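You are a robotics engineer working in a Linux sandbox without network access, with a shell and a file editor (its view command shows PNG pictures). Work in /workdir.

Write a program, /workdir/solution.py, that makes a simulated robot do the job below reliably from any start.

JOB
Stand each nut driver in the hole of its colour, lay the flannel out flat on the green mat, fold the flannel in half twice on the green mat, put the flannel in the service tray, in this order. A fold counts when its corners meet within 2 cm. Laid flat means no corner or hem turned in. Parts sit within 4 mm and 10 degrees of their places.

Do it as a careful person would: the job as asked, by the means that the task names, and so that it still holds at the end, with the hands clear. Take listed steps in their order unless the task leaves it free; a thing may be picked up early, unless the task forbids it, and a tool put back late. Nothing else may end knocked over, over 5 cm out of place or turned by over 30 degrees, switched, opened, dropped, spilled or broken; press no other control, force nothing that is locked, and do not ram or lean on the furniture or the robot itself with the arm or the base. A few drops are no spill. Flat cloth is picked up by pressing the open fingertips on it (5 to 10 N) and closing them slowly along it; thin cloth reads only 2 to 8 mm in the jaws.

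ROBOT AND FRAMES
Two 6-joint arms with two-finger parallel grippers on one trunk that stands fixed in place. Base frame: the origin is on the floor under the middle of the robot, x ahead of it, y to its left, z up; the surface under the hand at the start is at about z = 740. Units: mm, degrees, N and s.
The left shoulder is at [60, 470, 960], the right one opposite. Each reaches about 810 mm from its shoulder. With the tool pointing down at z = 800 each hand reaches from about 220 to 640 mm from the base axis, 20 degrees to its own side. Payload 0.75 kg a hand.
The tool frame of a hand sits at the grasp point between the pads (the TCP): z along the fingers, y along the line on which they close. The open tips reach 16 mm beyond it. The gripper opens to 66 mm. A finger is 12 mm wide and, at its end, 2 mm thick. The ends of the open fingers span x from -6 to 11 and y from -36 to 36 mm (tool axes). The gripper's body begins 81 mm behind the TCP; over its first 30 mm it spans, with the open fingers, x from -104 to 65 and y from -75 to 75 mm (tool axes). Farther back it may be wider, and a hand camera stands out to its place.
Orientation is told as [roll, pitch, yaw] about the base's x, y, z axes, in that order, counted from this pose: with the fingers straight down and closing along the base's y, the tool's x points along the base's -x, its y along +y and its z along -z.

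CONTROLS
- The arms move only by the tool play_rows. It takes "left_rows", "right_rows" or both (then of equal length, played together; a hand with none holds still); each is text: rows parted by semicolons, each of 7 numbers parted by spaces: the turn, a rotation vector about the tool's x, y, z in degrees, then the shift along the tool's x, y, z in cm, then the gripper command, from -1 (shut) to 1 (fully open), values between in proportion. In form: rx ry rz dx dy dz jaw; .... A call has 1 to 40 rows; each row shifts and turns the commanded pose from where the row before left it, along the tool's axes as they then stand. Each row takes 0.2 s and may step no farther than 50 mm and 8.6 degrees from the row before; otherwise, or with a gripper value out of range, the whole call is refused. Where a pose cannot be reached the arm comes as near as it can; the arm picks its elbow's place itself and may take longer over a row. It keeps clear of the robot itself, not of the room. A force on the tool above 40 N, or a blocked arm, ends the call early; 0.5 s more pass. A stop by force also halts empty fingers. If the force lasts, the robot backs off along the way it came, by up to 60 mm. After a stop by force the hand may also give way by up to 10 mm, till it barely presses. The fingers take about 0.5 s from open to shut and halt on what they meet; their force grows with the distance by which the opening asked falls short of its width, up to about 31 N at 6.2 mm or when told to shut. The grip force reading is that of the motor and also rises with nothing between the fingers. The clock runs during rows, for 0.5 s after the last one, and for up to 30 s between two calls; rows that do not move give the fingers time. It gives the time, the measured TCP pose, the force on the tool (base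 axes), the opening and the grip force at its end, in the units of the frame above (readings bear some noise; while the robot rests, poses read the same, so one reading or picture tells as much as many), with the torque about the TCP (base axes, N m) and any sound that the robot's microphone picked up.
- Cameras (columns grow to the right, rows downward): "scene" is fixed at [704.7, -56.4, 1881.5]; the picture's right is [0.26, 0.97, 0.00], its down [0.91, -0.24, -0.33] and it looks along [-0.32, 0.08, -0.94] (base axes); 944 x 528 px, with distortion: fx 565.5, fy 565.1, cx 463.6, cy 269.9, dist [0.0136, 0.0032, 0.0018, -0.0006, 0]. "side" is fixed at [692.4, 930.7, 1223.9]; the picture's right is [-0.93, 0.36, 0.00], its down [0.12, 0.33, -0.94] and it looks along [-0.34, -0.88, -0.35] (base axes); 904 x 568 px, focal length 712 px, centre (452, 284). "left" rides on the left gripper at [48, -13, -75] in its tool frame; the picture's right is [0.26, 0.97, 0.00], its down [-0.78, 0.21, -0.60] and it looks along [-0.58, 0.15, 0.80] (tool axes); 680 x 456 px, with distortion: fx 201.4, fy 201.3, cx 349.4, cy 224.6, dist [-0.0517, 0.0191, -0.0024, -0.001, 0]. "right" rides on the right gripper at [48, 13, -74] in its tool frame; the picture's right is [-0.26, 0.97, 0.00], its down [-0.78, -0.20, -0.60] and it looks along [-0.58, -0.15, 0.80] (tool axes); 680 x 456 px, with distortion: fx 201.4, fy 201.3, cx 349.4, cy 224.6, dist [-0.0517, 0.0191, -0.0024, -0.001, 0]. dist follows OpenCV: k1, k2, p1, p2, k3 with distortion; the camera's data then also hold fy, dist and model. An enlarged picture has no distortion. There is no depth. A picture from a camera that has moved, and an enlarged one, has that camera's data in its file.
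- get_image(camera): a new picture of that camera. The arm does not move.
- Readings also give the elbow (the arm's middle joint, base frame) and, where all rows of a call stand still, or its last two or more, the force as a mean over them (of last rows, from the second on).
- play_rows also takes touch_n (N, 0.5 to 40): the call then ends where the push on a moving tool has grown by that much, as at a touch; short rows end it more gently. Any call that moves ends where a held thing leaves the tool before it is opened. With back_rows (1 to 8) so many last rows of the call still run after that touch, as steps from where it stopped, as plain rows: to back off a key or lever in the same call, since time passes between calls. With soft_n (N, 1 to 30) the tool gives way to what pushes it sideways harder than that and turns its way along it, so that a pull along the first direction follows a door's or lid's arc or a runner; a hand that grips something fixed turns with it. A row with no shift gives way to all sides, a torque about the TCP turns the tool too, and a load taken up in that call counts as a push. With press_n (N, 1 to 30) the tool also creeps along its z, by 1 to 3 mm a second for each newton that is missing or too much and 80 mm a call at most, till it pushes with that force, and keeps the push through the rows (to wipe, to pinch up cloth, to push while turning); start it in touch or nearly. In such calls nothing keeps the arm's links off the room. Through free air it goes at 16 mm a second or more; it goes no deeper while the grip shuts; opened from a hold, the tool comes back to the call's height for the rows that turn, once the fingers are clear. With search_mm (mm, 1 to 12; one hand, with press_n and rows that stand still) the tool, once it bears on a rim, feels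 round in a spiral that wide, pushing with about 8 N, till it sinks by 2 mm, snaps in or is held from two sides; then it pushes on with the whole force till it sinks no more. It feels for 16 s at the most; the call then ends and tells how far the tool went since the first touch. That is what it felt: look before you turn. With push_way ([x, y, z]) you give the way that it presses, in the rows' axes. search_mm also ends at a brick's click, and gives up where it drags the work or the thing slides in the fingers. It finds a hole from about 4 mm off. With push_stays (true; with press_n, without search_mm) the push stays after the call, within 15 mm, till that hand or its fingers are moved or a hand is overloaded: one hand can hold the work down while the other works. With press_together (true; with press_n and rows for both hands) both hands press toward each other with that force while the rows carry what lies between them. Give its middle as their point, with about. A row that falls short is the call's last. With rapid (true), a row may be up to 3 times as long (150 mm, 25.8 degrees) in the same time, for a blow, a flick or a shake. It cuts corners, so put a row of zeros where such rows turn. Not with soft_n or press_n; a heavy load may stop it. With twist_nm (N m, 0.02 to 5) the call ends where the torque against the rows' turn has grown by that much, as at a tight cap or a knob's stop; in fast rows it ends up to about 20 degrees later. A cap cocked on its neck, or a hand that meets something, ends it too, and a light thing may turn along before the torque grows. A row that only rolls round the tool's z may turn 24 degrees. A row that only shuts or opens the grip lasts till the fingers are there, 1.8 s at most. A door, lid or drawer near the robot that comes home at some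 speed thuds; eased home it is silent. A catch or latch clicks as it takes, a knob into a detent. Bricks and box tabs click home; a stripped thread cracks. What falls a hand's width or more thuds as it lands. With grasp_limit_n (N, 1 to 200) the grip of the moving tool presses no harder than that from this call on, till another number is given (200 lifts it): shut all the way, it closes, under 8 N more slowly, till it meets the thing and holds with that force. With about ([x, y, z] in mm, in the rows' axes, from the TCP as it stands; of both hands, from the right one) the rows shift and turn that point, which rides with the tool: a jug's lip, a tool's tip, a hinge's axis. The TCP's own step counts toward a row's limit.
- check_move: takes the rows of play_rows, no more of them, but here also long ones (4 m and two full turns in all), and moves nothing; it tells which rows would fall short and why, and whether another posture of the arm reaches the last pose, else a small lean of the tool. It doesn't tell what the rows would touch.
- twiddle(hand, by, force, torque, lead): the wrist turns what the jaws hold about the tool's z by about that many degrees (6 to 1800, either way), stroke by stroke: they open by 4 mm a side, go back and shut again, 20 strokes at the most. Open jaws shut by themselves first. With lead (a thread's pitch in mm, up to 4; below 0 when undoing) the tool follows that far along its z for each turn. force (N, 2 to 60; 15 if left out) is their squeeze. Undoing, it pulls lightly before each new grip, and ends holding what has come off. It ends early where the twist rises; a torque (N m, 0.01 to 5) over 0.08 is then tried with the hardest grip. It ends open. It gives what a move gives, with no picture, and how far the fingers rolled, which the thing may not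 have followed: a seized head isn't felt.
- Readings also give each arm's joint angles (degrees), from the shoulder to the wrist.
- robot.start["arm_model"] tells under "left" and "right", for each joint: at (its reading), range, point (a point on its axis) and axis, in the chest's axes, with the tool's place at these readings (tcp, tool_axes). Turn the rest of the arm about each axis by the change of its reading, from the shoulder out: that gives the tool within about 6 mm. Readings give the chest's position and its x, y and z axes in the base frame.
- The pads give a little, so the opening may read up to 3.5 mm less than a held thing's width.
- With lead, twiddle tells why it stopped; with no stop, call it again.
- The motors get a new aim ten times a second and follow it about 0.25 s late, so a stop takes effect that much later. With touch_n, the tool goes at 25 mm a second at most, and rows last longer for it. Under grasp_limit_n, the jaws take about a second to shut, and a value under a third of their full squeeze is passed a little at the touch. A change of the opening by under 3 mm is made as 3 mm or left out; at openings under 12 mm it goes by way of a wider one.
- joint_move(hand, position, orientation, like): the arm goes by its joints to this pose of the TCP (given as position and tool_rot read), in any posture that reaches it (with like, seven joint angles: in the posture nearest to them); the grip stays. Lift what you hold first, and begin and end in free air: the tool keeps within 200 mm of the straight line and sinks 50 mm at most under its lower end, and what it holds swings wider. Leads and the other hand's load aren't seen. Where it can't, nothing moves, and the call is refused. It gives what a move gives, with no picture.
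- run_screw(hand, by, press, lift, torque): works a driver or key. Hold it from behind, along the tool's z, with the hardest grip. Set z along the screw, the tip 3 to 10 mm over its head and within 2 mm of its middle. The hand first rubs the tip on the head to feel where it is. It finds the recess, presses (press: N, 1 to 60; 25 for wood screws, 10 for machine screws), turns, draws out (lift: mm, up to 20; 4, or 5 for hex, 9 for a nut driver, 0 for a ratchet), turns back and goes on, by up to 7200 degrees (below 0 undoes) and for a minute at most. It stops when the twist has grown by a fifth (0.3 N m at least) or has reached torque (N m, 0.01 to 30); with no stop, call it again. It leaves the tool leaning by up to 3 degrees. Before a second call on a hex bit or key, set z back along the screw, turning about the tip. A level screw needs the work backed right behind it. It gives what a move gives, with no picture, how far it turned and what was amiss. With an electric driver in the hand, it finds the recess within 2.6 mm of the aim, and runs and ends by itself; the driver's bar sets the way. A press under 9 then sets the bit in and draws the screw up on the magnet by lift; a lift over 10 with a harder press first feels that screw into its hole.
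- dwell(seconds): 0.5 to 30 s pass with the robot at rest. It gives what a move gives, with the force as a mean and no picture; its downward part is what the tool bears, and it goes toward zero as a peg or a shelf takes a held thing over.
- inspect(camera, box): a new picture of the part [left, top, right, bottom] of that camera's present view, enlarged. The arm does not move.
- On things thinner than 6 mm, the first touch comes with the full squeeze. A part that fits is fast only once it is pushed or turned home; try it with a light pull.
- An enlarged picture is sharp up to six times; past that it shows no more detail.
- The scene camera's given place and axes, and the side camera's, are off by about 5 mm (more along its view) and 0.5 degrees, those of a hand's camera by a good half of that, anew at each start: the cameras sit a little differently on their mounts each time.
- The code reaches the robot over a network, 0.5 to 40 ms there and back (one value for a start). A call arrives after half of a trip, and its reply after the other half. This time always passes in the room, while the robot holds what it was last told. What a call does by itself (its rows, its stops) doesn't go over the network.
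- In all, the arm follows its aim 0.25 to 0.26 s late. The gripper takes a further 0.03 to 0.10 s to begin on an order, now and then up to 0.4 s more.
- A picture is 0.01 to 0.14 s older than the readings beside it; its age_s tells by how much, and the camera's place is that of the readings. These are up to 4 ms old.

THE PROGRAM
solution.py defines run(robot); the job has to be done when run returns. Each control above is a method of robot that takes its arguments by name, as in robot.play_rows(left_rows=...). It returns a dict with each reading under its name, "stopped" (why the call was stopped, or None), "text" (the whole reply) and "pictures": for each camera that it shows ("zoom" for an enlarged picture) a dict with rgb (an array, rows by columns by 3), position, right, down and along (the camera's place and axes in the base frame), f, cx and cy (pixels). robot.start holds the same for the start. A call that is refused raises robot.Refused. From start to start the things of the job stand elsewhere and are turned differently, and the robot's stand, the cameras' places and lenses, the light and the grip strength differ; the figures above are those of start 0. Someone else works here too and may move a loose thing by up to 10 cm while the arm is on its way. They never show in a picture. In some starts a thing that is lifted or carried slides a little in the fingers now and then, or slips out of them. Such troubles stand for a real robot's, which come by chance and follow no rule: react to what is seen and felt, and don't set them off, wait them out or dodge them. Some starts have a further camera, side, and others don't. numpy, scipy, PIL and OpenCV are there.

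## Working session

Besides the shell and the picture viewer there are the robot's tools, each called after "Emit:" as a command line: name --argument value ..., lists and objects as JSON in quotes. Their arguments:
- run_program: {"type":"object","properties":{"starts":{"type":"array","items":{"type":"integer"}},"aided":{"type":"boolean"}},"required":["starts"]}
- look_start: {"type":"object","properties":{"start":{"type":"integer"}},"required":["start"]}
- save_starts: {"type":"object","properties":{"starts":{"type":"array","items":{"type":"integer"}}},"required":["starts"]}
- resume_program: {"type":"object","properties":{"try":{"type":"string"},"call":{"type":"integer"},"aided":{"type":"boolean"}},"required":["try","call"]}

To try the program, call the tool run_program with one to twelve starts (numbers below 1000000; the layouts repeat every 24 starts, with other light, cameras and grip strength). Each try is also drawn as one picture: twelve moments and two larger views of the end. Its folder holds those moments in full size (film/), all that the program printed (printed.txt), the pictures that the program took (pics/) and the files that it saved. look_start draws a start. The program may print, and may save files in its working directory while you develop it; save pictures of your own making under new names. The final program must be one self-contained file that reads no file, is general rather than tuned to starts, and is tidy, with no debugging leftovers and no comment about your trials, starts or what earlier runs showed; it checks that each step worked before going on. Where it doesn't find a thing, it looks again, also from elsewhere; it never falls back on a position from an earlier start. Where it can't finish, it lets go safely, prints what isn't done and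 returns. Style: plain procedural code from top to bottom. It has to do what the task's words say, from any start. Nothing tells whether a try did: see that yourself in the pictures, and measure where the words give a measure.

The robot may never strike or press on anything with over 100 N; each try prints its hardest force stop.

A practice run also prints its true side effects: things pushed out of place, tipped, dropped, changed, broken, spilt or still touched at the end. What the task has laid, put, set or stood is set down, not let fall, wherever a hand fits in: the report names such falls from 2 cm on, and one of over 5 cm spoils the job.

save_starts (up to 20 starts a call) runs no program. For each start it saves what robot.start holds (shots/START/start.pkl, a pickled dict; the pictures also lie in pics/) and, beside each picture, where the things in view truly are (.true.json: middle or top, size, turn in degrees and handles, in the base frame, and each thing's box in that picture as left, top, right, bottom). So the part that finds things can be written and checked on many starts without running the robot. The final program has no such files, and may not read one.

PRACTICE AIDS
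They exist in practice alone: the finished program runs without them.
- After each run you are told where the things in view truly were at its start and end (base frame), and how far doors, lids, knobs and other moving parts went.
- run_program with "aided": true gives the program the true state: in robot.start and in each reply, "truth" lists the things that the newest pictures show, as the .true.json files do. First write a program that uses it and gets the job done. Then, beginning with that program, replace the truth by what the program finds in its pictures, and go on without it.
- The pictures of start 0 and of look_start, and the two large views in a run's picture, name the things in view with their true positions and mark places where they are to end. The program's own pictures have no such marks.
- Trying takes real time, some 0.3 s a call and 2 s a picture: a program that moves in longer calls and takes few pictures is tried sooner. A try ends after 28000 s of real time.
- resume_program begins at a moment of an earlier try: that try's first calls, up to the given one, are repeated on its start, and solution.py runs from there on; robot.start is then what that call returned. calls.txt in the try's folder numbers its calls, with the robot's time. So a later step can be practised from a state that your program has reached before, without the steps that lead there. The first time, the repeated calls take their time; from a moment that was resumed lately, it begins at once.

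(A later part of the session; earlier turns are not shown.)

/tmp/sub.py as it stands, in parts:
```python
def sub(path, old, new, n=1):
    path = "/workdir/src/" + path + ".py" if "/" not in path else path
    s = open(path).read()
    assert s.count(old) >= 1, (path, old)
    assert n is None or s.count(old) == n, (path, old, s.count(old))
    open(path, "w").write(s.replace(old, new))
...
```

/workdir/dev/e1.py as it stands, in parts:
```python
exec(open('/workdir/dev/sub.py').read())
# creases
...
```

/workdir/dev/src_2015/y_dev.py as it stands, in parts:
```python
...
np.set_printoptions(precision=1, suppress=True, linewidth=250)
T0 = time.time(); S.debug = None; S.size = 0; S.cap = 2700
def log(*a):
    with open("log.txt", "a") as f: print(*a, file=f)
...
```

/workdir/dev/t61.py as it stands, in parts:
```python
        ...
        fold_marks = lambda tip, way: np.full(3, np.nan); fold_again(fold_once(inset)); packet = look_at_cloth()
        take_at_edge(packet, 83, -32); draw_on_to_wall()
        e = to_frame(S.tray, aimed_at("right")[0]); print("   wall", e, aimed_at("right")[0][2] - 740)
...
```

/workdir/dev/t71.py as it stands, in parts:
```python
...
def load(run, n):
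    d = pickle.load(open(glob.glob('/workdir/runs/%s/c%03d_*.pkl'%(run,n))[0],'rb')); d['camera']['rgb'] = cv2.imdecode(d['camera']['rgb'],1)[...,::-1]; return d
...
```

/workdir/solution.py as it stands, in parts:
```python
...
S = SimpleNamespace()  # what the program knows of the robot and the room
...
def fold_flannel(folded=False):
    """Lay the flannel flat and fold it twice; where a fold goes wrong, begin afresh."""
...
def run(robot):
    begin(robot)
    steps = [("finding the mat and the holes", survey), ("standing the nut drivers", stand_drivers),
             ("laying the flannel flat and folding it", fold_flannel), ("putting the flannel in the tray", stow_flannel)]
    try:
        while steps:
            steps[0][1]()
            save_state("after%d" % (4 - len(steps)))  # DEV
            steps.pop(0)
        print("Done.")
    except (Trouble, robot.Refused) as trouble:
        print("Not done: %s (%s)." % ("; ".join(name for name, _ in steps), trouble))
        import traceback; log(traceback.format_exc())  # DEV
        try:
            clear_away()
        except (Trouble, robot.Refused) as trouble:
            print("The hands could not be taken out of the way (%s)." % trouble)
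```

```bash
cd /workdir; sed -i 's/take_at_edge(packet, 83, -32)/take_at_edge(packet, 83, 4)/' dev/t61.py; cat dev/t61.py; (time timeout 500 python3 dev/t61.py 0 14 10 7 3) 2>&1 | tail -40; python3 - <<'E'
import json,glob
f=sorted(glob.glob('/workdir/shots/0/pics/*scene.true.json'))[0]
for o in (lambda d: d if isinstance(d,list) else d.get('things',d))(json.load(open(f)))[:3]: print(o)
E
```

```text
exec(open('/workdir/dev/mock.py').read())
real_slide = slide
def slide(cloth, spots, shift, turn=0.0):
    before = MOCK.rows; real_slide(cloth, spots, shift, turn)
    if MOCK.rows == before: print("   !! no slide", sys._getframe(1).f_code.co_name, shift)
    else: MOCK.cloth = MOCK.cloth + shift @ about_z(S.mat[2])[:2, :2]
real_lead = lead_edge
def lead_edge(ends, way, height, tilt, *a):
    real_lead(ends, way, height, tilt, *a)
    for h, e in ends.items():
        miss = length(aimed_at(h)[0] - above_mat(e, height))
        if miss > 2: print("   !! lead short", h, sys._getframe(1).f_code.co_name, height, "%.0f" % miss)
    if sys._getframe(1).f_code.co_name == "draw_near" and height > 100:
        w = sys._getframe(1).f_locals; MOCK.cloth = rect(w["wanted"] + 3 - 166, w["side"] + w["inset"], 166, 392); print("   wanted %.0f side %.0f inset %.0f" % (w["wanted"], w["side"], w["inset"]))
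    if sys._getframe(1).f_code.co_name == "turn_over" and height == 22:
        MOCK.cloth = rect(*MOCK.cloth[0], 166, 194)
real_come = come_over
def come_over(spots, *a):
    p = real_come(spots, *a); print("   over", len(spots), p and (p.hand[0], p.lean), end=""); return p
for lay in map(int, sys.argv[1:]):
    print("layout", lay); mock_state(LAYOUTS[lay]); MOCK.verbose = len(sys.argv) == 2; S.misses = dict(left=0, right=0)
    MOCK.cloth = rect(near_limit() + 5, home_side(), 335, 392)
    try:
        inset = take_near_edge(look_at_cloth())
        fold_marks = lambda tip, way: np.full(3, np.nan); fold_again(fold_once(inset)); packet = look_at_cloth()
        take_at_edge(packet, 83, 4); draw_on_to_wall()
        e = to_frame(S.tray, aimed_at("right")[0]); print("   wall", e, aimed_at("right")[0][2] - 740)
        f = from_frame(S.tray, [e[0], e[1] + 45]); m = to_frame(S.mat, f); MOCK.cloth = rect(m[0] - 83, m[1], 166, 190); MOCK.stripes = [17, 107]
        (draw_into_tray if e[1] < WALL else slide_into_tray)(look_at_cloth(middle=from_frame(S.mat, [0, 200])), f, S.mat[2] + 90)
    except Trouble as e: print("TROUBLE", e)
    print("   rows s", MOCK.rows / 5)
layout 0
   wanted -30 side 173 inset 24
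   over 2 ('r', 0)   over 2 ('l', 0)   over 4 ('l', 0)   over 4 ('r', 0)   over 8 ('r', 0)   over 2 ('r', 0)   over 4 ('l', 12)   wall [-155. -107.] 92.00007067282456
   !! right travel park jump 5 q3 23 room 208 [ -1.2 -32.1 128.8   1.9  81.5   0.4]
   rows s 253.0
layout 14
   wanted 6 side 185 inset 24
   over 2 ('r', 0)   over 2 ('l', 0)   over 4 ('l', 0)   over 4 ('r', 0)   over 8 ('r', 0)   !! right travel park jump 6 q3 27 room 219 [ -1.2 -32.1 128.8   1.6  81.5  -0. ]
   over 2 ('l', 0)   over 4 ('l', 0)   wall [-155. -206.] 104.0001256423609
   !! left travel take_jutting_end jump 6 q3 128 room -68 [  8.   30.6 133.5 -75.4  62.3  79.2]
   !! left move take_jutting_end jump 2 q3 134 room -68 [ -3.3  29.5 133.9 -86.2  59.5  78.2]
   !! left move take_jutting_end jump 3 q3 135 room -56 [ -3.2  24.2 135.5 -83.9  60.1  73.7]
   !! left take_jutting_end draw_into_tray jump 2 q3 134 room -57 [  0.8  30.4 134.1 -82.9  60.5  79.1]
   !! left carry lead_edge jump 3 q3 135 room -57 [ 11.   18.9 136.4 -62.7  54.   66.8]
   !! left carry lead_edge jump 3 q3 131 room -29 [ 24.7  16.5 131.3 -42.7  54.5  60.9]
   rows s 251.6
layout 10
   wanted -74 side 197 inset 24
   over 2 ('r', 0)   over 2 ('r', 0)   over 4 ('r', 8)   !! right pat pat_corner jump 5 q3 84 room -7 [35.9 37.2 84.   1.7 47.3  0.8]
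   over 4 ('r', 0)   over 8 ('r', 0)   over 2 ('r', 0)   over 4 ('r', 0)   wall [-155. -107.] 91.99986768081851
   rows s 243.6
layout 7
   wanted -30 side 185 inset 24
   over 2 ('r', 0)   over 2 ('l', 24)   over 4 ('l', 28)   over 4 ('r', 0)   over 8 ('r', 0)   over 2 ('r', 0)   over 4 ('r', 16)   !! right travel park jump 8 q3 23 room 231 [ -1.2 -32.1 128.8   1.9  81.5  -0. ]
   wall [-155. -107.] 92.00013202259288
   rows s 232.8
layout 3
   wanted -30 side 173 inset 24
   over 2 ('r', 0)   over 2 ('l', 0)   over 4 ('l', 0)   over 4 ('r', 0)   over 8 ('r', 0)   !! right travel park jump 7 q3 28 room 225 [ -1.2 -32.1 128.8   1.6  80.8  -0. ]
   over 2 ('r', 0)   !! right travel park jump 7 q3 20 room 206 [ -1.2 -32.1 128.8   1.9  80.8   0.4]
   over 4 ('l', 8)   wall [-165. -128.] 100.40017441258328
   rows s 241.9

real	0m12.583s
user	0m12.335s
sys	0m0.564s
{'name': 'service tray', 'centre': [413.0, 282.0, 769.0], 'size': [330.0, 292.0, 58.0], 'yaw': -90.0, 'tilt': 0, 'foot_top_z': [740.0, 798.0], 'box': [491, 202, 695, 372]}
{'name': 'red nut driver', 'centre': [393.0, 213.0, 756.0], 'size': [24.0, 20.0, 126.0], 'yaw': -90.0, 'tilt': 90, 'foot_top_z': [746.0, 766.0], 'box': [538, 253, 563, 311]}
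{'name': 'orange nut driver', 'centre': [393.0, 397.0, 756.0], 'size': [24.0, 20.0, 126.0], 'yaw': -90.0, 'tilt': 90, 'foot_top_z': [746.0, 766.0], 'box': [620, 233, 648, 289]}
```

```bash
cd /workdir; python3 - <<'E'
exec(open('/workdir/dev/sub.py').read())
sub('z_run','''    try:
        while steps:
''','''    steps[1] = ("skip", dev_skip); steps.insert(3, ("again", dev_again))  # DEV
    try:
        while steps:
''')
open('/workdir/src/y_dev.py','a').write('''
def dev_skip():
    S.standing = set(S.holes)
def dev_again():
    while S.mat[1] < 0: log("AGAIN"); fold_flannel(True)
''')
s=open('/workdir/src/y_dev.py').read().replace('S.cap = 2700','S.cap = 2550'); open('/workdir/src/y_dev.py','w').write(s)
E
sed -n 176,196p src/g_standing.py; cat src/e_survey.py | tail -25; python3 dev/build.py; python3 -m py_compile solution.py
```

```text
    move(hand, before, axes, grip.tip, 12)
    return False


def stand_drivers():
    look_for_drivers()
    for _ in range(5):
        for colour in COLOURS:
            if colour in S.standing:
                continue
            grip = pick_up_driver(colour)
            if not (grip and grip.stands and stand_driver(colour, grip)):
                log("FAILED", colour, grip and width(grip.hand))  # DEV
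                if grip and holds_driver(grip.hand):
                    lay_driver(colour, grip)
                look_for_drivers()
        if len(S.standing) == len(COLOURS):
            return
    raise Trouble("not standing: " + ", ".join(colour for colour in COLOURS if colour not in S.standing))


    else:
        raise Trouble("the mat or the tray is not to be seen")
    S.tray = tray_frame(rings[in_one_row(rings)])
    first_sight = S.mat
    for attempt in range(3):
        views, S.mat = [], first_sight
        forget_calibration()
        park(HANDS, mat_corners())
        add_view(views, "scene")
        for hand in HANDS:
            middle = np.clip(bearing(hand, S.mat), -52, 52)
            for reach, turn, z, yaw, lean in MAT_VIEWS:
                place = SHOULDER[hand][:2] + (reach - 25 * attempt) * direction(middle + turn)
                look_from(views, hand, at_height(place, z + 25 * attempt), middle + turn + yaw, lean)
            for x, y, z, yaw, lean in RAIL_VIEWS if distance_from(hand, S.tray) < 850 else ():
                place = from_frame(S.tray, [x - 25 * attempt, y])
                look_from(views, hand, at_height(place, z), S.tray[2] + yaw, lean)
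            park([hand], everywhere)
        if calibrate(views):
            log("survey", S.mat, S.holes, S.model, S.mount, S.lag)  # DEV
            S.tray = tray_frame(np.array(list(S.holes.values())))
            return
    raise Trouble("the holes were not found, or the cameras could not be calibrated")


2817 lines
```

Emit:
run_program --starts '[158,182,145,146,147,151,154,162,164,165,149,157]' --aided true

```text
start 158: the program ran to its end; ended at 1127 s after 725 calls; force stops 0; side effects: none; picture: runs/108_start158/film.png
truly, at the start (base frame, mm): service tray middle [363.0, 432.0, 769.0], turned -90.0 degrees; red nut driver middle [344.0, 363.0, 756.0], turned -90.0 degrees; orange nut driver middle [343.0, 547.0, 756.0], turned -90.0 degrees; yellow nut driver middle [343.0, 317.0, 756.0], turned -90.0 degrees; green nut driver middle [343.0, 455.0, 756.0], turned -90.0 degrees; blue nut driver middle [344.0, 501.0, 756.0], turned -90.0 degrees; black nut driver middle [343.0, 409.0, 756.0], turned -90.0 degrees; flannel middle [311.0, 74.0, 761.0], its own corners [[391.0, 57.0, 741.0], [316.0, -38.0, 742.0], [217.0, -1.0, 741.0], [365.0, 175.0, 741.0]], 20% lying open; green mat top [390.0, 22.0, 740.0], turned -90.0 degrees; service tray top [342.0, 432.0, 746.0], turned -90.0 degrees
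truly, at the end (base frame, mm): service tray middle [362.0, 440.0, 769.0], turned -91.0 degrees; red nut driver middle [342.0, 371.0, 756.0], turned -91.0 degrees; orange nut driver middle [344.0, 555.0, 756.0], turned -91.0 degrees; yellow nut driver middle [342.0, 325.0, 756.0], turned -90.0 degrees; green nut driver middle [343.0, 463.0, 756.0], turned -90.0 degrees; blue nut driver middle [344.0, 509.0, 756.0], turned -91.0 degrees; black nut driver middle [343.0, 417.0, 756.0], turned -91.0 degrees; flannel middle [325.0, 14.0, 742.0], its own corners [[395.0, 212.0, 757.0], [405.0, -179.0, 743.0], [407.0, -180.0, 741.0], [398.0, 209.0, 741.0]], 51% lying open; green mat top [390.0, 22.0, 740.0], turned -90.0 degrees; service tray top [341.0, 440.0, 746.0], turned -91.0 degrees; folded blue work t-shirt middle [414.0, 771.0, 769.0], turned -89.0 degrees; folded blue work t-shirt middle [431.0, 776.0, 749.0], turned -91.0 degrees
At 682 s: the folded flannel could not be brought into the tray; trying again.
At 760 s: the flannel does not hang between the hands; trying again.
Not done: putting the flannel in the tray (time).

start 182: the program ran to its end; ended at 1181 s after 772 calls; force stops 0; side effects: none; picture: runs/108_start182/film.png
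truly, at the start (base frame, mm): service tray middle [363.0, 432.0, 769.0], turned -90.0 degrees; red nut driver middle [344.0, 363.0, 756.0], turned -90.0 degrees; orange nut driver middle [343.0, 547.0, 756.0], turned -90.0 degrees; yellow nut driver middle [343.0, 317.0, 756.0], turned -90.0 degrees; green nut driver middle [343.0, 455.0, 756.0], turned -90.0 degrees; blue nut driver middle [344.0, 501.0, 756.0], turned -90.0 degrees; black nut driver middle [343.0, 409.0, 756.0], turned -90.0 degrees; flannel middle [311.0, 74.0, 761.0], its own corners [[391.0, 57.0, 741.0], [316.0, -38.0, 742.0], [217.0, -1.0, 741.0], [365.0, 175.0, 741.0]], 20% lying open; green mat top [390.0, 22.0, 740.0], turned -90.0 degrees; service tray top [342.0, 432.0, 746.0], turned -90.0 degrees
truly, at the end (base frame, mm): service tray middle [363.0, 444.0, 769.0], turned -90.0 degrees; red nut driver middle [344.0, 375.0, 756.0], turned -90.0 degrees; orange nut driver middle [345.0, 559.0, 756.0], turned -90.0 degrees; yellow nut driver middle [343.0, 329.0, 756.0], turned -90.0 degrees; green nut driver middle [344.0, 467.0, 756.0], turned -90.0 degrees; blue nut driver middle [345.0, 513.0, 756.0], turned -90.0 degrees; black nut driver middle [344.0, 421.0, 756.0], turned -90.0 degrees; flannel middle [349.0, 204.0, 748.0], its own corners [[279.0, 105.0, 744.0], [330.0, 128.0, 745.0], [289.0, 100.0, 751.0], [281.0, 109.0, 741.0]], 24% lying open; green mat top [390.0, 22.0, 740.0], turned -90.0 degrees; service tray top [342.0, 444.0, 746.0], turned -90.0 degrees; folded blue work t-shirt middle [414.0, 771.0, 769.0], turned -89.0 degrees; folded blue work t-shirt middle [431.0, 776.0, 749.0], turned -91.0 degrees
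At 641 s: the flannel has come out of its folds; trying again.
Not done: putting the flannel in the tray (time).

start 145: the program ran to its end; ended at 1203 s after 745 calls; force stops 0; side effects: none; picture: runs/108_start145/film.png
truly, at the start (base frame, mm): service tray middle [463.0, 232.0, 769.0], turned -90.0 degrees; red nut driver middle [444.0, 163.0, 756.0], turned -90.0 degrees; orange nut driver middle [443.0, 347.0, 756.0], turned -90.0 degrees; yellow nut driver middle [443.0, 117.0, 756.0], turned -90.0 degrees; green nut driver middle [443.0, 255.0, 756.0], turned -90.0 degrees; blue nut driver middle [444.0, 301.0, 756.0], turned -90.0 degrees; black nut driver middle [443.0, 209.0, 756.0], turned -90.0 degrees; flannel middle [410.0, -200.0, 761.0], its own corners [[486.0, -192.0, 750.0], [431.0, -313.0, 745.0], [331.0, -288.0, 741.0], [440.0, -108.0, 741.0]], 19% lying open; green mat top [490.0, -178.0, 740.0], turned -90.0 degrees; service tray top [442.0, 232.0, 746.0], turned -90.0 degrees
truly, at the end (base frame, mm): service tray middle [463.0, 232.0, 769.0], turned -90.0 degrees; red nut driver middle [444.0, 163.0, 756.0], turned -90.0 degrees; orange nut driver middle [443.0, 347.0, 756.0], turned -90.0 degrees; yellow nut driver middle [443.0, 117.0, 756.0], turned -90.0 degrees; green nut driver middle [443.0, 255.0, 756.0], turned -90.0 degrees; blue nut driver middle [444.0, 301.0, 756.0], turned -90.0 degrees; black nut driver middle [443.0, 209.0, 756.0], turned -90.0 degrees; flannel middle [571.0, -190.0, 752.0], its own corners [[513.0, -35.0, 741.0], [540.0, -246.0, 741.0], [568.0, -364.0, 741.0], [538.0, 15.0, 741.0]], 29% lying open; green mat top [490.0, -178.0, 740.0], turned -90.0 degrees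; service tray top [442.0, 232.0, 746.0], turned -90.0 degrees; folded blue work t-shirt middle [514.0, 571.0, 769.0], turned -89.0 degrees; folded blue work t-shirt middle [531.0, 576.0, 749.0], turned -91.0 degrees
Not done: again; putting the flannel in the tray (time).

start 146: the program ran to its end; ended at 1200 s after 740 calls; force stops 0; side effects: none; picture: runs/108_start146/film.png
truly, at the start (base frame, mm): service tray middle [413.0, 82.0, 769.0], turned -90.0 degrees; red nut driver middle [394.0, 13.0, 756.0], turned -90.0 degrees; orange nut driver middle [393.0, 197.0, 756.0], turned -90.0 degrees; yellow nut driver middle [393.0, -33.0, 756.0], turned -90.0 degrees; green nut driver middle [393.0, 105.0, 756.0], turned -90.0 degrees; blue nut driver middle [394.0, 151.0, 756.0], turned -90.0 degrees; black nut driver middle [393.0, 59.0, 756.0], turned -90.0 degrees; flannel middle [466.0, -285.0, 764.0], its own corners [[543.0, -294.0, 741.0], [452.0, -400.0, 742.0], [355.0, -336.0, 741.0], [515.0, -232.0, 742.0]], 19% lying open; green mat top [440.0, -328.0, 740.0], turned -90.0 degrees; service tray top [392.0, 82.0, 746.0], turned -90.0 degrees
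truly, at the end (base frame, mm): service tray middle [413.0, 82.0, 769.0], turned -90.0 degrees; red nut driver middle [394.0, 13.0, 756.0], turned -90.0 degrees; orange nut driver middle [393.0, 197.0, 756.0], turned -90.0 degrees; yellow nut driver middle [393.0, -33.0, 756.0], turned -90.0 degrees; green nut driver middle [393.0, 105.0, 756.0], turned -90.0 degrees; blue nut driver middle [394.0, 151.0, 756.0], turned -90.0 degrees; black nut driver middle [393.0, 59.0, 756.0], turned -90.0 degrees; flannel middle [342.0, -327.0, 742.0], its own corners [[421.0, -521.0, 744.0], [415.0, -132.0, 749.0], [418.0, -131.0, 752.0], [423.0, -518.0, 744.0]], 50% lying open; green mat top [440.0, -328.0, 740.0], turned -90.0 degrees; service tray top [392.0, 82.0, 746.0], turned -90.0 degrees; folded blue work t-shirt middle [463.0, 421.0, 769.0], turned -89.0 degrees; folded blue work t-shirt middle [481.0, 426.0, 749.0], turned -91.0 degrees
Not done: again; putting the flannel in the tray (time).

start 147: the program ran to its end; ended at 1127 s after 686 calls; force stops 0; side effects: none; picture: runs/108_start147/film.png
truly, at the start (base frame, mm): service tray middle [463.0, 332.0, 769.0], turned -90.0 degrees; red nut driver middle [444.0, 263.0, 756.0], turned -90.0 degrees; orange nut driver middle [443.0, 447.0, 756.0], turned -90.0 degrees; yellow nut driver middle [443.0, 217.0, 756.0], turned -90.0 degrees; green nut driver middle [443.0, 355.0, 756.0], turned -90.0 degrees; blue nut driver middle [444.0, 401.0, 756.0], turned -90.0 degrees; black nut driver middle [443.0, 309.0, 756.0], turned -90.0 degrees; flannel middle [478.0, -79.0, 763.0], its own corners [[552.0, -91.0, 741.0], [474.0, -187.0, 743.0], [370.0, -134.0, 741.0], [547.0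, 18.0, 741.0]], 20% lying open; green mat top [490.0, -78.0, 740.0], turned -90.0 degrees; service tray top [442.0, 332.0, 746.0], turned -90.0 degrees
truly, at the end (base frame, mm): service tray middle [463.0, 332.0, 769.0], turned -90.0 degrees; red nut driver middle [444.0, 263.0, 756.0], turned -90.0 degrees; orange nut driver middle [443.0, 447.0, 756.0], turned -90.0 degrees; yellow nut driver middle [443.0, 217.0, 756.0], turned -90.0 degrees; green nut driver middle [443.0, 355.0, 756.0], turned -90.0 degrees; blue nut driver middle [444.0, 401.0, 756.0], turned -90.0 degrees; black nut driver middle [443.0, 309.0, 756.0], turned -90.0 degrees; flannel middle [594.0, -127.0, 752.0], its own corners [[534.0, -295.0, 753.0], [520.0, 39.0, 762.0], [578.0, 63.0, 741.0], [585.0, -321.0, 742.0]], 29% lying open; green mat top [490.0, -78.0, 740.0], turned -90.0 degrees; service tray top [442.0, 332.0, 746.0], turned -90.0 degrees; folded blue work t-shirt middle [514.0, 671.0, 769.0], turned -89.0 degrees; folded blue work t-shirt middle [531.0, 676.0, 749.0], turned -91.0 degrees
At 459 s: the corners of a fold do not meet; trying again.
At 914 s: the corners of a fold do not meet; trying again.
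Not done: laying the flannel flat and folding it; again; putting the flannel in the tray (time).

start 151: the program ran to its end; ended at 1201 s after 745 calls; force stops 0; side effects: none; picture: runs/108_start151/film.png
truly, at the start (base frame, mm): service tray middle [563.0, 232.0, 769.0], turned -90.0 degrees; red nut driver middle [544.0, 163.0, 756.0], turned -90.0 degrees; orange nut driver middle [543.0, 347.0, 756.0], turned -90.0 degrees; yellow nut driver middle [543.0, 117.0, 756.0], turned -90.0 degrees; green nut driver middle [543.0, 255.0, 756.0], turned -90.0 degrees; blue nut driver middle [544.0, 301.0, 756.0], turned -90.0 degrees; black nut driver middle [543.0, 209.0, 756.0], turned -90.0 degrees; flannel middle [482.0, -147.0, 761.0], its own corners [[569.0, -154.0, 754.0], [513.0, -261.0, 742.0], [412.0, -246.0, 741.0], [516.0, -48.0, 741.0]], 21% lying open; green mat top [590.0, -178.0, 740.0], turned -90.0 degrees; service tray top [542.0, 232.0, 746.0], turned -90.0 degrees
truly, at the end (base frame, mm): service tray middle [563.0, 232.0, 769.0], turned -90.0 degrees; red nut driver middle [544.0, 163.0, 756.0], turned -90.0 degrees; orange nut driver middle [543.0, 347.0, 756.0], turned -90.0 degrees; yellow nut driver middle [543.0, 117.0, 756.0], turned -90.0 degrees; green nut driver middle [543.0, 255.0, 756.0], turned -90.0 degrees; blue nut driver middle [544.0, 301.0, 756.0], turned -90.0 degrees; black nut driver middle [543.0, 209.0, 756.0], turned -90.0 degrees; flannel middle [595.0, -175.0, 744.0], its own corners [[628.0, -2.0, 742.0], [648.0, -363.0, 753.0], [441.0, -366.0, 746.0], [509.0, -8.0, 741.0]], 70% lying open; green mat top [590.0, -178.0, 740.0], turned -90.0 degrees; service tray top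 [542.0, 232.0, 746.0], turned -90.0 degrees; folded blue work t-shirt middle [614.0, 571.0, 769.0], turned -89.0 degrees
At 465 s: a corner is turned back at the second fold; trying again.
At 918 s: the corners of a fold do not meet; trying again.
Not done: laying the flannel flat and folding it; again; putting the flannel in the tray (time).

start 154: the program ran to its end; ended at 1140 s after 676 calls; force stops 0; side effects: none; picture: runs/108_start154/film.png
truly, at the start (base frame, mm): service tray middle [463.0, 32.0, 769.0], turned -90.0 degrees; red nut driver middle [444.0, -37.0, 756.0], turned -90.0 degrees; orange nut driver middle [443.0, 147.0, 756.0], turned -90.0 degrees; yellow nut driver middle [443.0, -83.0, 756.0], turned -90.0 degrees; green nut driver middle [443.0, 55.0, 756.0], turned -90.0 degrees; blue nut driver middle [444.0, 101.0, 756.0], turned -90.0 degrees; black nut driver middle [443.0, 9.0, 756.0], turned -90.0 degrees; flannel middle [393.0, -332.0, 762.0], its own corners [[470.0, -333.0, 747.0], [412.0, -445.0, 743.0], [319.0, -423.0, 741.0], [443.0, -247.0, 754.0]], 19% lying open; green mat top [490.0, -378.0, 740.0], turned -90.0 degrees; service tray top [442.0, 32.0, 746.0], turned -90.0 degrees
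truly, at the end (base frame, mm): service tray middle [467.0, 32.0, 769.0], turned -89.0 degrees; red nut driver middle [447.0, -37.0, 756.0], turned -89.0 degrees; orange nut driver middle [446.0, 147.0, 756.0], turned -89.0 degrees; yellow nut driver middle [447.0, -83.0, 756.0], turned -89.0 degrees; green nut driver middle [446.0, 55.0, 756.0], turned -89.0 degrees; blue nut driver middle [446.0, 101.0, 756.0], turned -89.0 degrees; black nut driver middle [447.0, 9.0, 756.0], turned -89.0 degrees; flannel middle [340.0, -353.0, 741.0], its own corners [[418.0, -551.0, 741.0], [419.0, -160.0, 744.0], [415.0, -160.0, 745.0], [414.0, -544.0, 758.0]], 51% lying open; green mat top [490.0, -378.0, 740.0], turned -90.0 degrees; service tray top [446.0, 32.0, 746.0], turned -89.0 degrees; folded blue work t-shirt middle [514.0, 371.0, 769.0], turned -89.0 degrees; folded blue work t-shirt middle [531.0, 376.0, 749.0], turned -91.0 degrees
At 780 s: the corners of a fold do not meet; trying again.
Not done: laying the flannel flat and folding it; again; putting the flannel in the tray (time).

start 162: the program ran to its end; ended at 1028 s after 648 calls; force stops 0; side effects: none; picture: runs/108_start162/film.png
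truly, at the start (base frame, mm): service tray middle [463.0, 132.0, 769.0], turned -90.0 degrees; red nut driver middle [443.0, 63.0, 756.0], turned -90.0 degrees; orange nut driver middle [443.0, 247.0, 756.0], turned -90.0 degrees; yellow nut driver middle [443.0, 17.0, 756.0], turned -90.0 degrees; green nut driver middle [443.0, 155.0, 756.0], turned -90.0 degrees; blue nut driver middle [444.0, 201.0, 756.0], turned -90.0 degrees; black nut driver middle [443.0, 109.0, 756.0], turned -90.0 degrees; flannel middle [480.0, -239.0, 760.0], its own corners [[552.0, -243.0, 749.0], [490.0, -348.0, 742.0], [416.0, -320.0, 741.0], [529.0, -154.0, 741.0]], 18% lying open; green mat top [490.0, -278.0, 740.0], turned -90.0 degrees; service tray top [442.0, 132.0, 746.0], turned -90.0 degrees
truly, at the end (base frame, mm): service tray middle [463.0, 132.0, 769.0], turned -90.0 degrees; red nut driver middle [443.0, 63.0, 756.0], turned -90.0 degrees; orange nut driver middle [443.0, 247.0, 756.0], turned -90.0 degrees; yellow nut driver middle [443.0, 17.0, 756.0], turned -90.0 degrees; green nut driver middle [443.0, 155.0, 756.0], turned -90.0 degrees; blue nut driver middle [444.0, 201.0, 756.0], turned -90.0 degrees; black nut driver middle [443.0, 109.0, 756.0], turned -90.0 degrees; flannel middle [390.0, -272.0, 742.0], its own corners [[472.0, -79.0, 744.0], [457.0, -473.0, 741.0], [478.0, -449.0, 741.0], [467.0, -78.0, 754.0]], 51% lying open; green mat top [490.0, -278.0, 740.0], turned -90.0 degrees; service tray top [442.0, 132.0, 746.0], turned -90.0 degrees; folded blue work t-shirt middle [513.0, 471.0, 769.0], turned -89.0 degrees
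At 522 s: a corner is turned back at the second fold; trying again.
Not done: laying the flannel flat and folding it; again; putting the flannel in the tray (time).

start 164: the program ran to its end; ended at 956 s after 590 calls; force stops 0; side effects: none; picture: runs/108_start164/film.png
truly, at the start (base frame, mm): service tray middle [413.0, 132.0, 769.0], turned -90.0 degrees; red nut driver middle [394.0, 63.0, 756.0], turned -90.0 degrees; orange nut driver middle [393.0, 247.0, 756.0], turned -90.0 degrees; yellow nut driver middle [393.0, 17.0, 756.0], turned -90.0 degrees; green nut driver middle [393.0, 155.0, 756.0], turned -90.0 degrees; blue nut driver middle [394.0, 201.0, 756.0], turned -90.0 degrees; black nut driver middle [393.0, 109.0, 756.0], turned -90.0 degrees; flannel middle [436.0, -191.0, 760.0], its own corners [[512.0, -189.0, 749.0], [458.0, -301.0, 748.0], [345.0, -271.0, 741.0], [474.0, -127.0, 742.0]], 18% lying open; green mat top [440.0, -278.0, 740.0], turned -90.0 degrees; service tray top [392.0, 132.0, 746.0], turned -90.0 degrees
truly, at the end (base frame, mm): service tray middle [413.0, 132.0, 769.0], turned -90.0 degrees; red nut driver middle [394.0, 63.0, 756.0], turned -90.0 degrees; orange nut driver middle [393.0, 247.0, 756.0], turned -90.0 degrees; yellow nut driver middle [393.0, 17.0, 756.0], turned -90.0 degrees; green nut driver middle [393.0, 155.0, 756.0], turned -90.0 degrees; blue nut driver middle [394.0, 201.0, 756.0], turned -90.0 degrees; black nut driver middle [393.0, 109.0, 756.0], turned -90.0 degrees; flannel middle [457.0, -253.0, 743.0], its own corners [[317.0, -53.0, 741.0], [307.0, -440.0, 748.0], [512.0, -457.0, 746.0], [525.0, -96.0, 742.0]], 76% lying open; green mat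 top [440.0, -278.0, 740.0], turned -90.0 degrees; service tray top [392.0, 132.0, 746.0], turned -90.0 degrees; folded blue work t-shirt middle [464.0, 471.0, 769.0], turned -89.0 degrees; folded blue work t-shirt middle [481.0, 476.0, 749.0], turned -91.0 degrees
Not done: again; putting the flannel in the tray (time).

start 165: the program ran to its end; ended at 974 s after 616 calls; force stops 0; side effects: none; picture: runs/108_start165/film.png
truly, at the start (base frame, mm): service tray middle [413.0, 182.0, 769.0], turned -90.0 degrees; red nut driver middle [394.0, 113.0, 756.0], turned -90.0 degrees; orange nut driver middle [393.0, 297.0, 756.0], turned -90.0 degrees; yellow nut driver middle [393.0, 67.0, 756.0], turned -90.0 degrees; green nut driver middle [393.0, 205.0, 756.0], turned -90.0 degrees; blue nut driver middle [394.0, 251.0, 756.0], turned -90.0 degrees; black nut driver middle [393.0, 159.0, 756.0], turned -90.0 degrees; flannel middle [446.0, -203.0, 763.0], its own corners [[523.0, -193.0, 748.0], [476.0, -307.0, 742.0], [398.0, -306.0, 741.0], [486.0, -78.0, 741.0]], 19% lying open; green mat top [440.0, -228.0, 740.0], turned -90.0 degrees; service tray top [392.0, 182.0, 746.0], turned -90.0 degrees
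truly, at the end (base frame, mm): service tray middle [413.0, 182.0, 769.0], turned -90.0 degrees; red nut driver middle [394.0, 113.0, 756.0], turned -90.0 degrees; orange nut driver middle [393.0, 297.0, 756.0], turned -90.0 degrees; yellow nut driver middle [393.0, 67.0, 756.0], turned -90.0 degrees; green nut driver middle [393.0, 205.0, 756.0], turned -90.0 degrees; blue nut driver middle [394.0, 251.0, 756.0], turned -90.0 degrees; black nut driver middle [393.0, 159.0, 756.0], turned -90.0 degrees; flannel middle [442.0, -258.0, 743.0], its own corners [[490.0, -441.0, 752.0], [524.0, -69.0, 742.0], [296.0, -56.0, 745.0], [283.0, -445.0, 741.0]], 81% lying open; green mat top [440.0, -228.0, 740.0], turned -90.0 degrees; service tray top [392.0, 182.0, 746.0], turned -90.0 degrees; folded blue work t-shirt middle [464.0, 521.0, 769.0], turned -89.0 degrees; folded blue work t-shirt middle [481.0, 526.0, 749.0], turned -91.0 degrees
Not done: again; putting the flannel in the tray (time).

start 149: the program ran to its end; ended at 1017 s after 632 calls; force stops 0; side effects: none; picture: runs/108_start149/film.png
truly, at the start (base frame, mm): service tray middle [513.0, 232.0, 769.0], turned -90.0 degrees; red nut driver middle [494.0, 163.0, 756.0], turned -90.0 degrees; orange nut driver middle [493.0, 347.0, 756.0], turned -90.0 degrees; yellow nut driver middle [493.0, 117.0, 756.0], turned -90.0 degrees; green nut driver middle [493.0, 255.0, 756.0], turned -90.0 degrees; blue nut driver middle [494.0, 301.0, 756.0], turned -90.0 degrees; black nut driver middle [493.0, 209.0, 756.0], turned -90.0 degrees; flannel middle [542.0, -197.0, 764.0], its own corners [[618.0, -202.0, 741.0], [539.0, -300.0, 741.0], [455.0, -277.0, 743.0], [613.0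, -91.0, 741.0]], 19% lying open; green mat top [540.0, -178.0, 740.0], turned -90.0 degrees; service tray top [492.0, 232.0, 746.0], turned -90.0 degrees
truly, at the end (base frame, mm): service tray middle [513.0, 232.0, 769.0], turned -90.0 degrees; red nut driver middle [494.0, 163.0, 756.0], turned -90.0 degrees; orange nut driver middle [493.0, 347.0, 756.0], turned -90.0 degrees; yellow nut driver middle [493.0, 117.0, 756.0], turned -90.0 degrees; green nut driver middle [493.0, 255.0, 756.0], turned -90.0 degrees; blue nut driver middle [494.0, 301.0, 756.0], turned -90.0 degrees; black nut driver middle [493.0, 209.0, 756.0], turned -90.0 degrees; flannel middle [475.0, -172.0, 740.0], its own corners [[320.0, 25.0, 724.0], [319.0, -367.0, 725.0], [642.0, -367.0, 744.0], [639.0, 18.0, 757.0]], 96% lying open; green mat top [540.0, -178.0, 740.0], turned -90.0 degrees; service tray top [492.0, 232.0, 746.0], turned -90.0 degrees; folded blue work t-shirt middle [564.0, 571.0, 769.0], turned -89.0 degrees; folded blue work t-shirt middle [581.0, 576.0, 749.0], turned -91.0 degrees
At 463 s: a corner is turned back at the second fold; trying again.
Not done: again; putting the flannel in the tray (time).

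start 157: the program ran to its end; ended at 1046 s after 678 calls; force stops 0; side effects: none; picture: runs/108_start157/film.png
truly, at the start (base frame, mm): service tray middle [413.0, 282.0, 769.0], turned -90.0 degrees; red nut driver middle [394.0, 213.0, 756.0], turned -90.0 degrees; orange nut driver middle [393.0, 397.0, 756.0], turned -90.0 degrees; yellow nut driver middle [393.0, 167.0, 756.0], turned -90.0 degrees; green nut driver middle [393.0, 305.0, 756.0], turned -90.0 degrees; blue nut driver middle [394.0, 351.0, 756.0], turned -90.0 degrees; black nut driver middle [393.0, 259.0, 756.0], turned -90.0 degrees; flannel middle [381.0, -86.0, 763.0], its own corners [[461.0, -87.0, 746.0], [399.0, -189.0, 742.0], [301.0, -181.0, 741.0], [421.0, 21.0, 743.0]], 19% lying open; green mat top [440.0, -128.0, 740.0], turned -90.0 degrees; service tray top [392.0, 282.0, 746.0], turned -90.0 degrees
truly, at the end (base frame, mm): service tray middle [413.0, 282.0, 769.0], turned -90.0 degrees; red nut driver middle [394.0, 213.0, 756.0], turned -90.0 degrees; orange nut driver middle [393.0, 397.0, 756.0], turned -90.0 degrees; yellow nut driver middle [393.0, 167.0, 756.0], turned -90.0 degrees; green nut driver middle [393.0, 305.0, 756.0], turned -90.0 degrees; blue nut driver middle [394.0, 351.0, 756.0], turned -90.0 degrees; black nut driver middle [393.0, 259.0, 756.0], turned -90.0 degrees; flannel middle [342.0, -159.0, 743.0], its own corners [[426.0, -348.0, 749.0], [414.0, 38.0, 750.0], [413.0, 39.0, 758.0], [419.0, -356.0, 755.0]], 51% lying open; green mat top [440.0, -128.0, 740.0], turned -90.0 degrees; service tray top [392.0, 282.0, 746.0], turned -90.0 degrees; folded blue work t-shirt middle [464.0, 621.0, 769.0],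 turned -89.0 degrees; folded blue work t-shirt middle [481.0, 626.0, 749.0], turned -91.0 degrees
Not done: again; putting the flannel in the tray (time).
```

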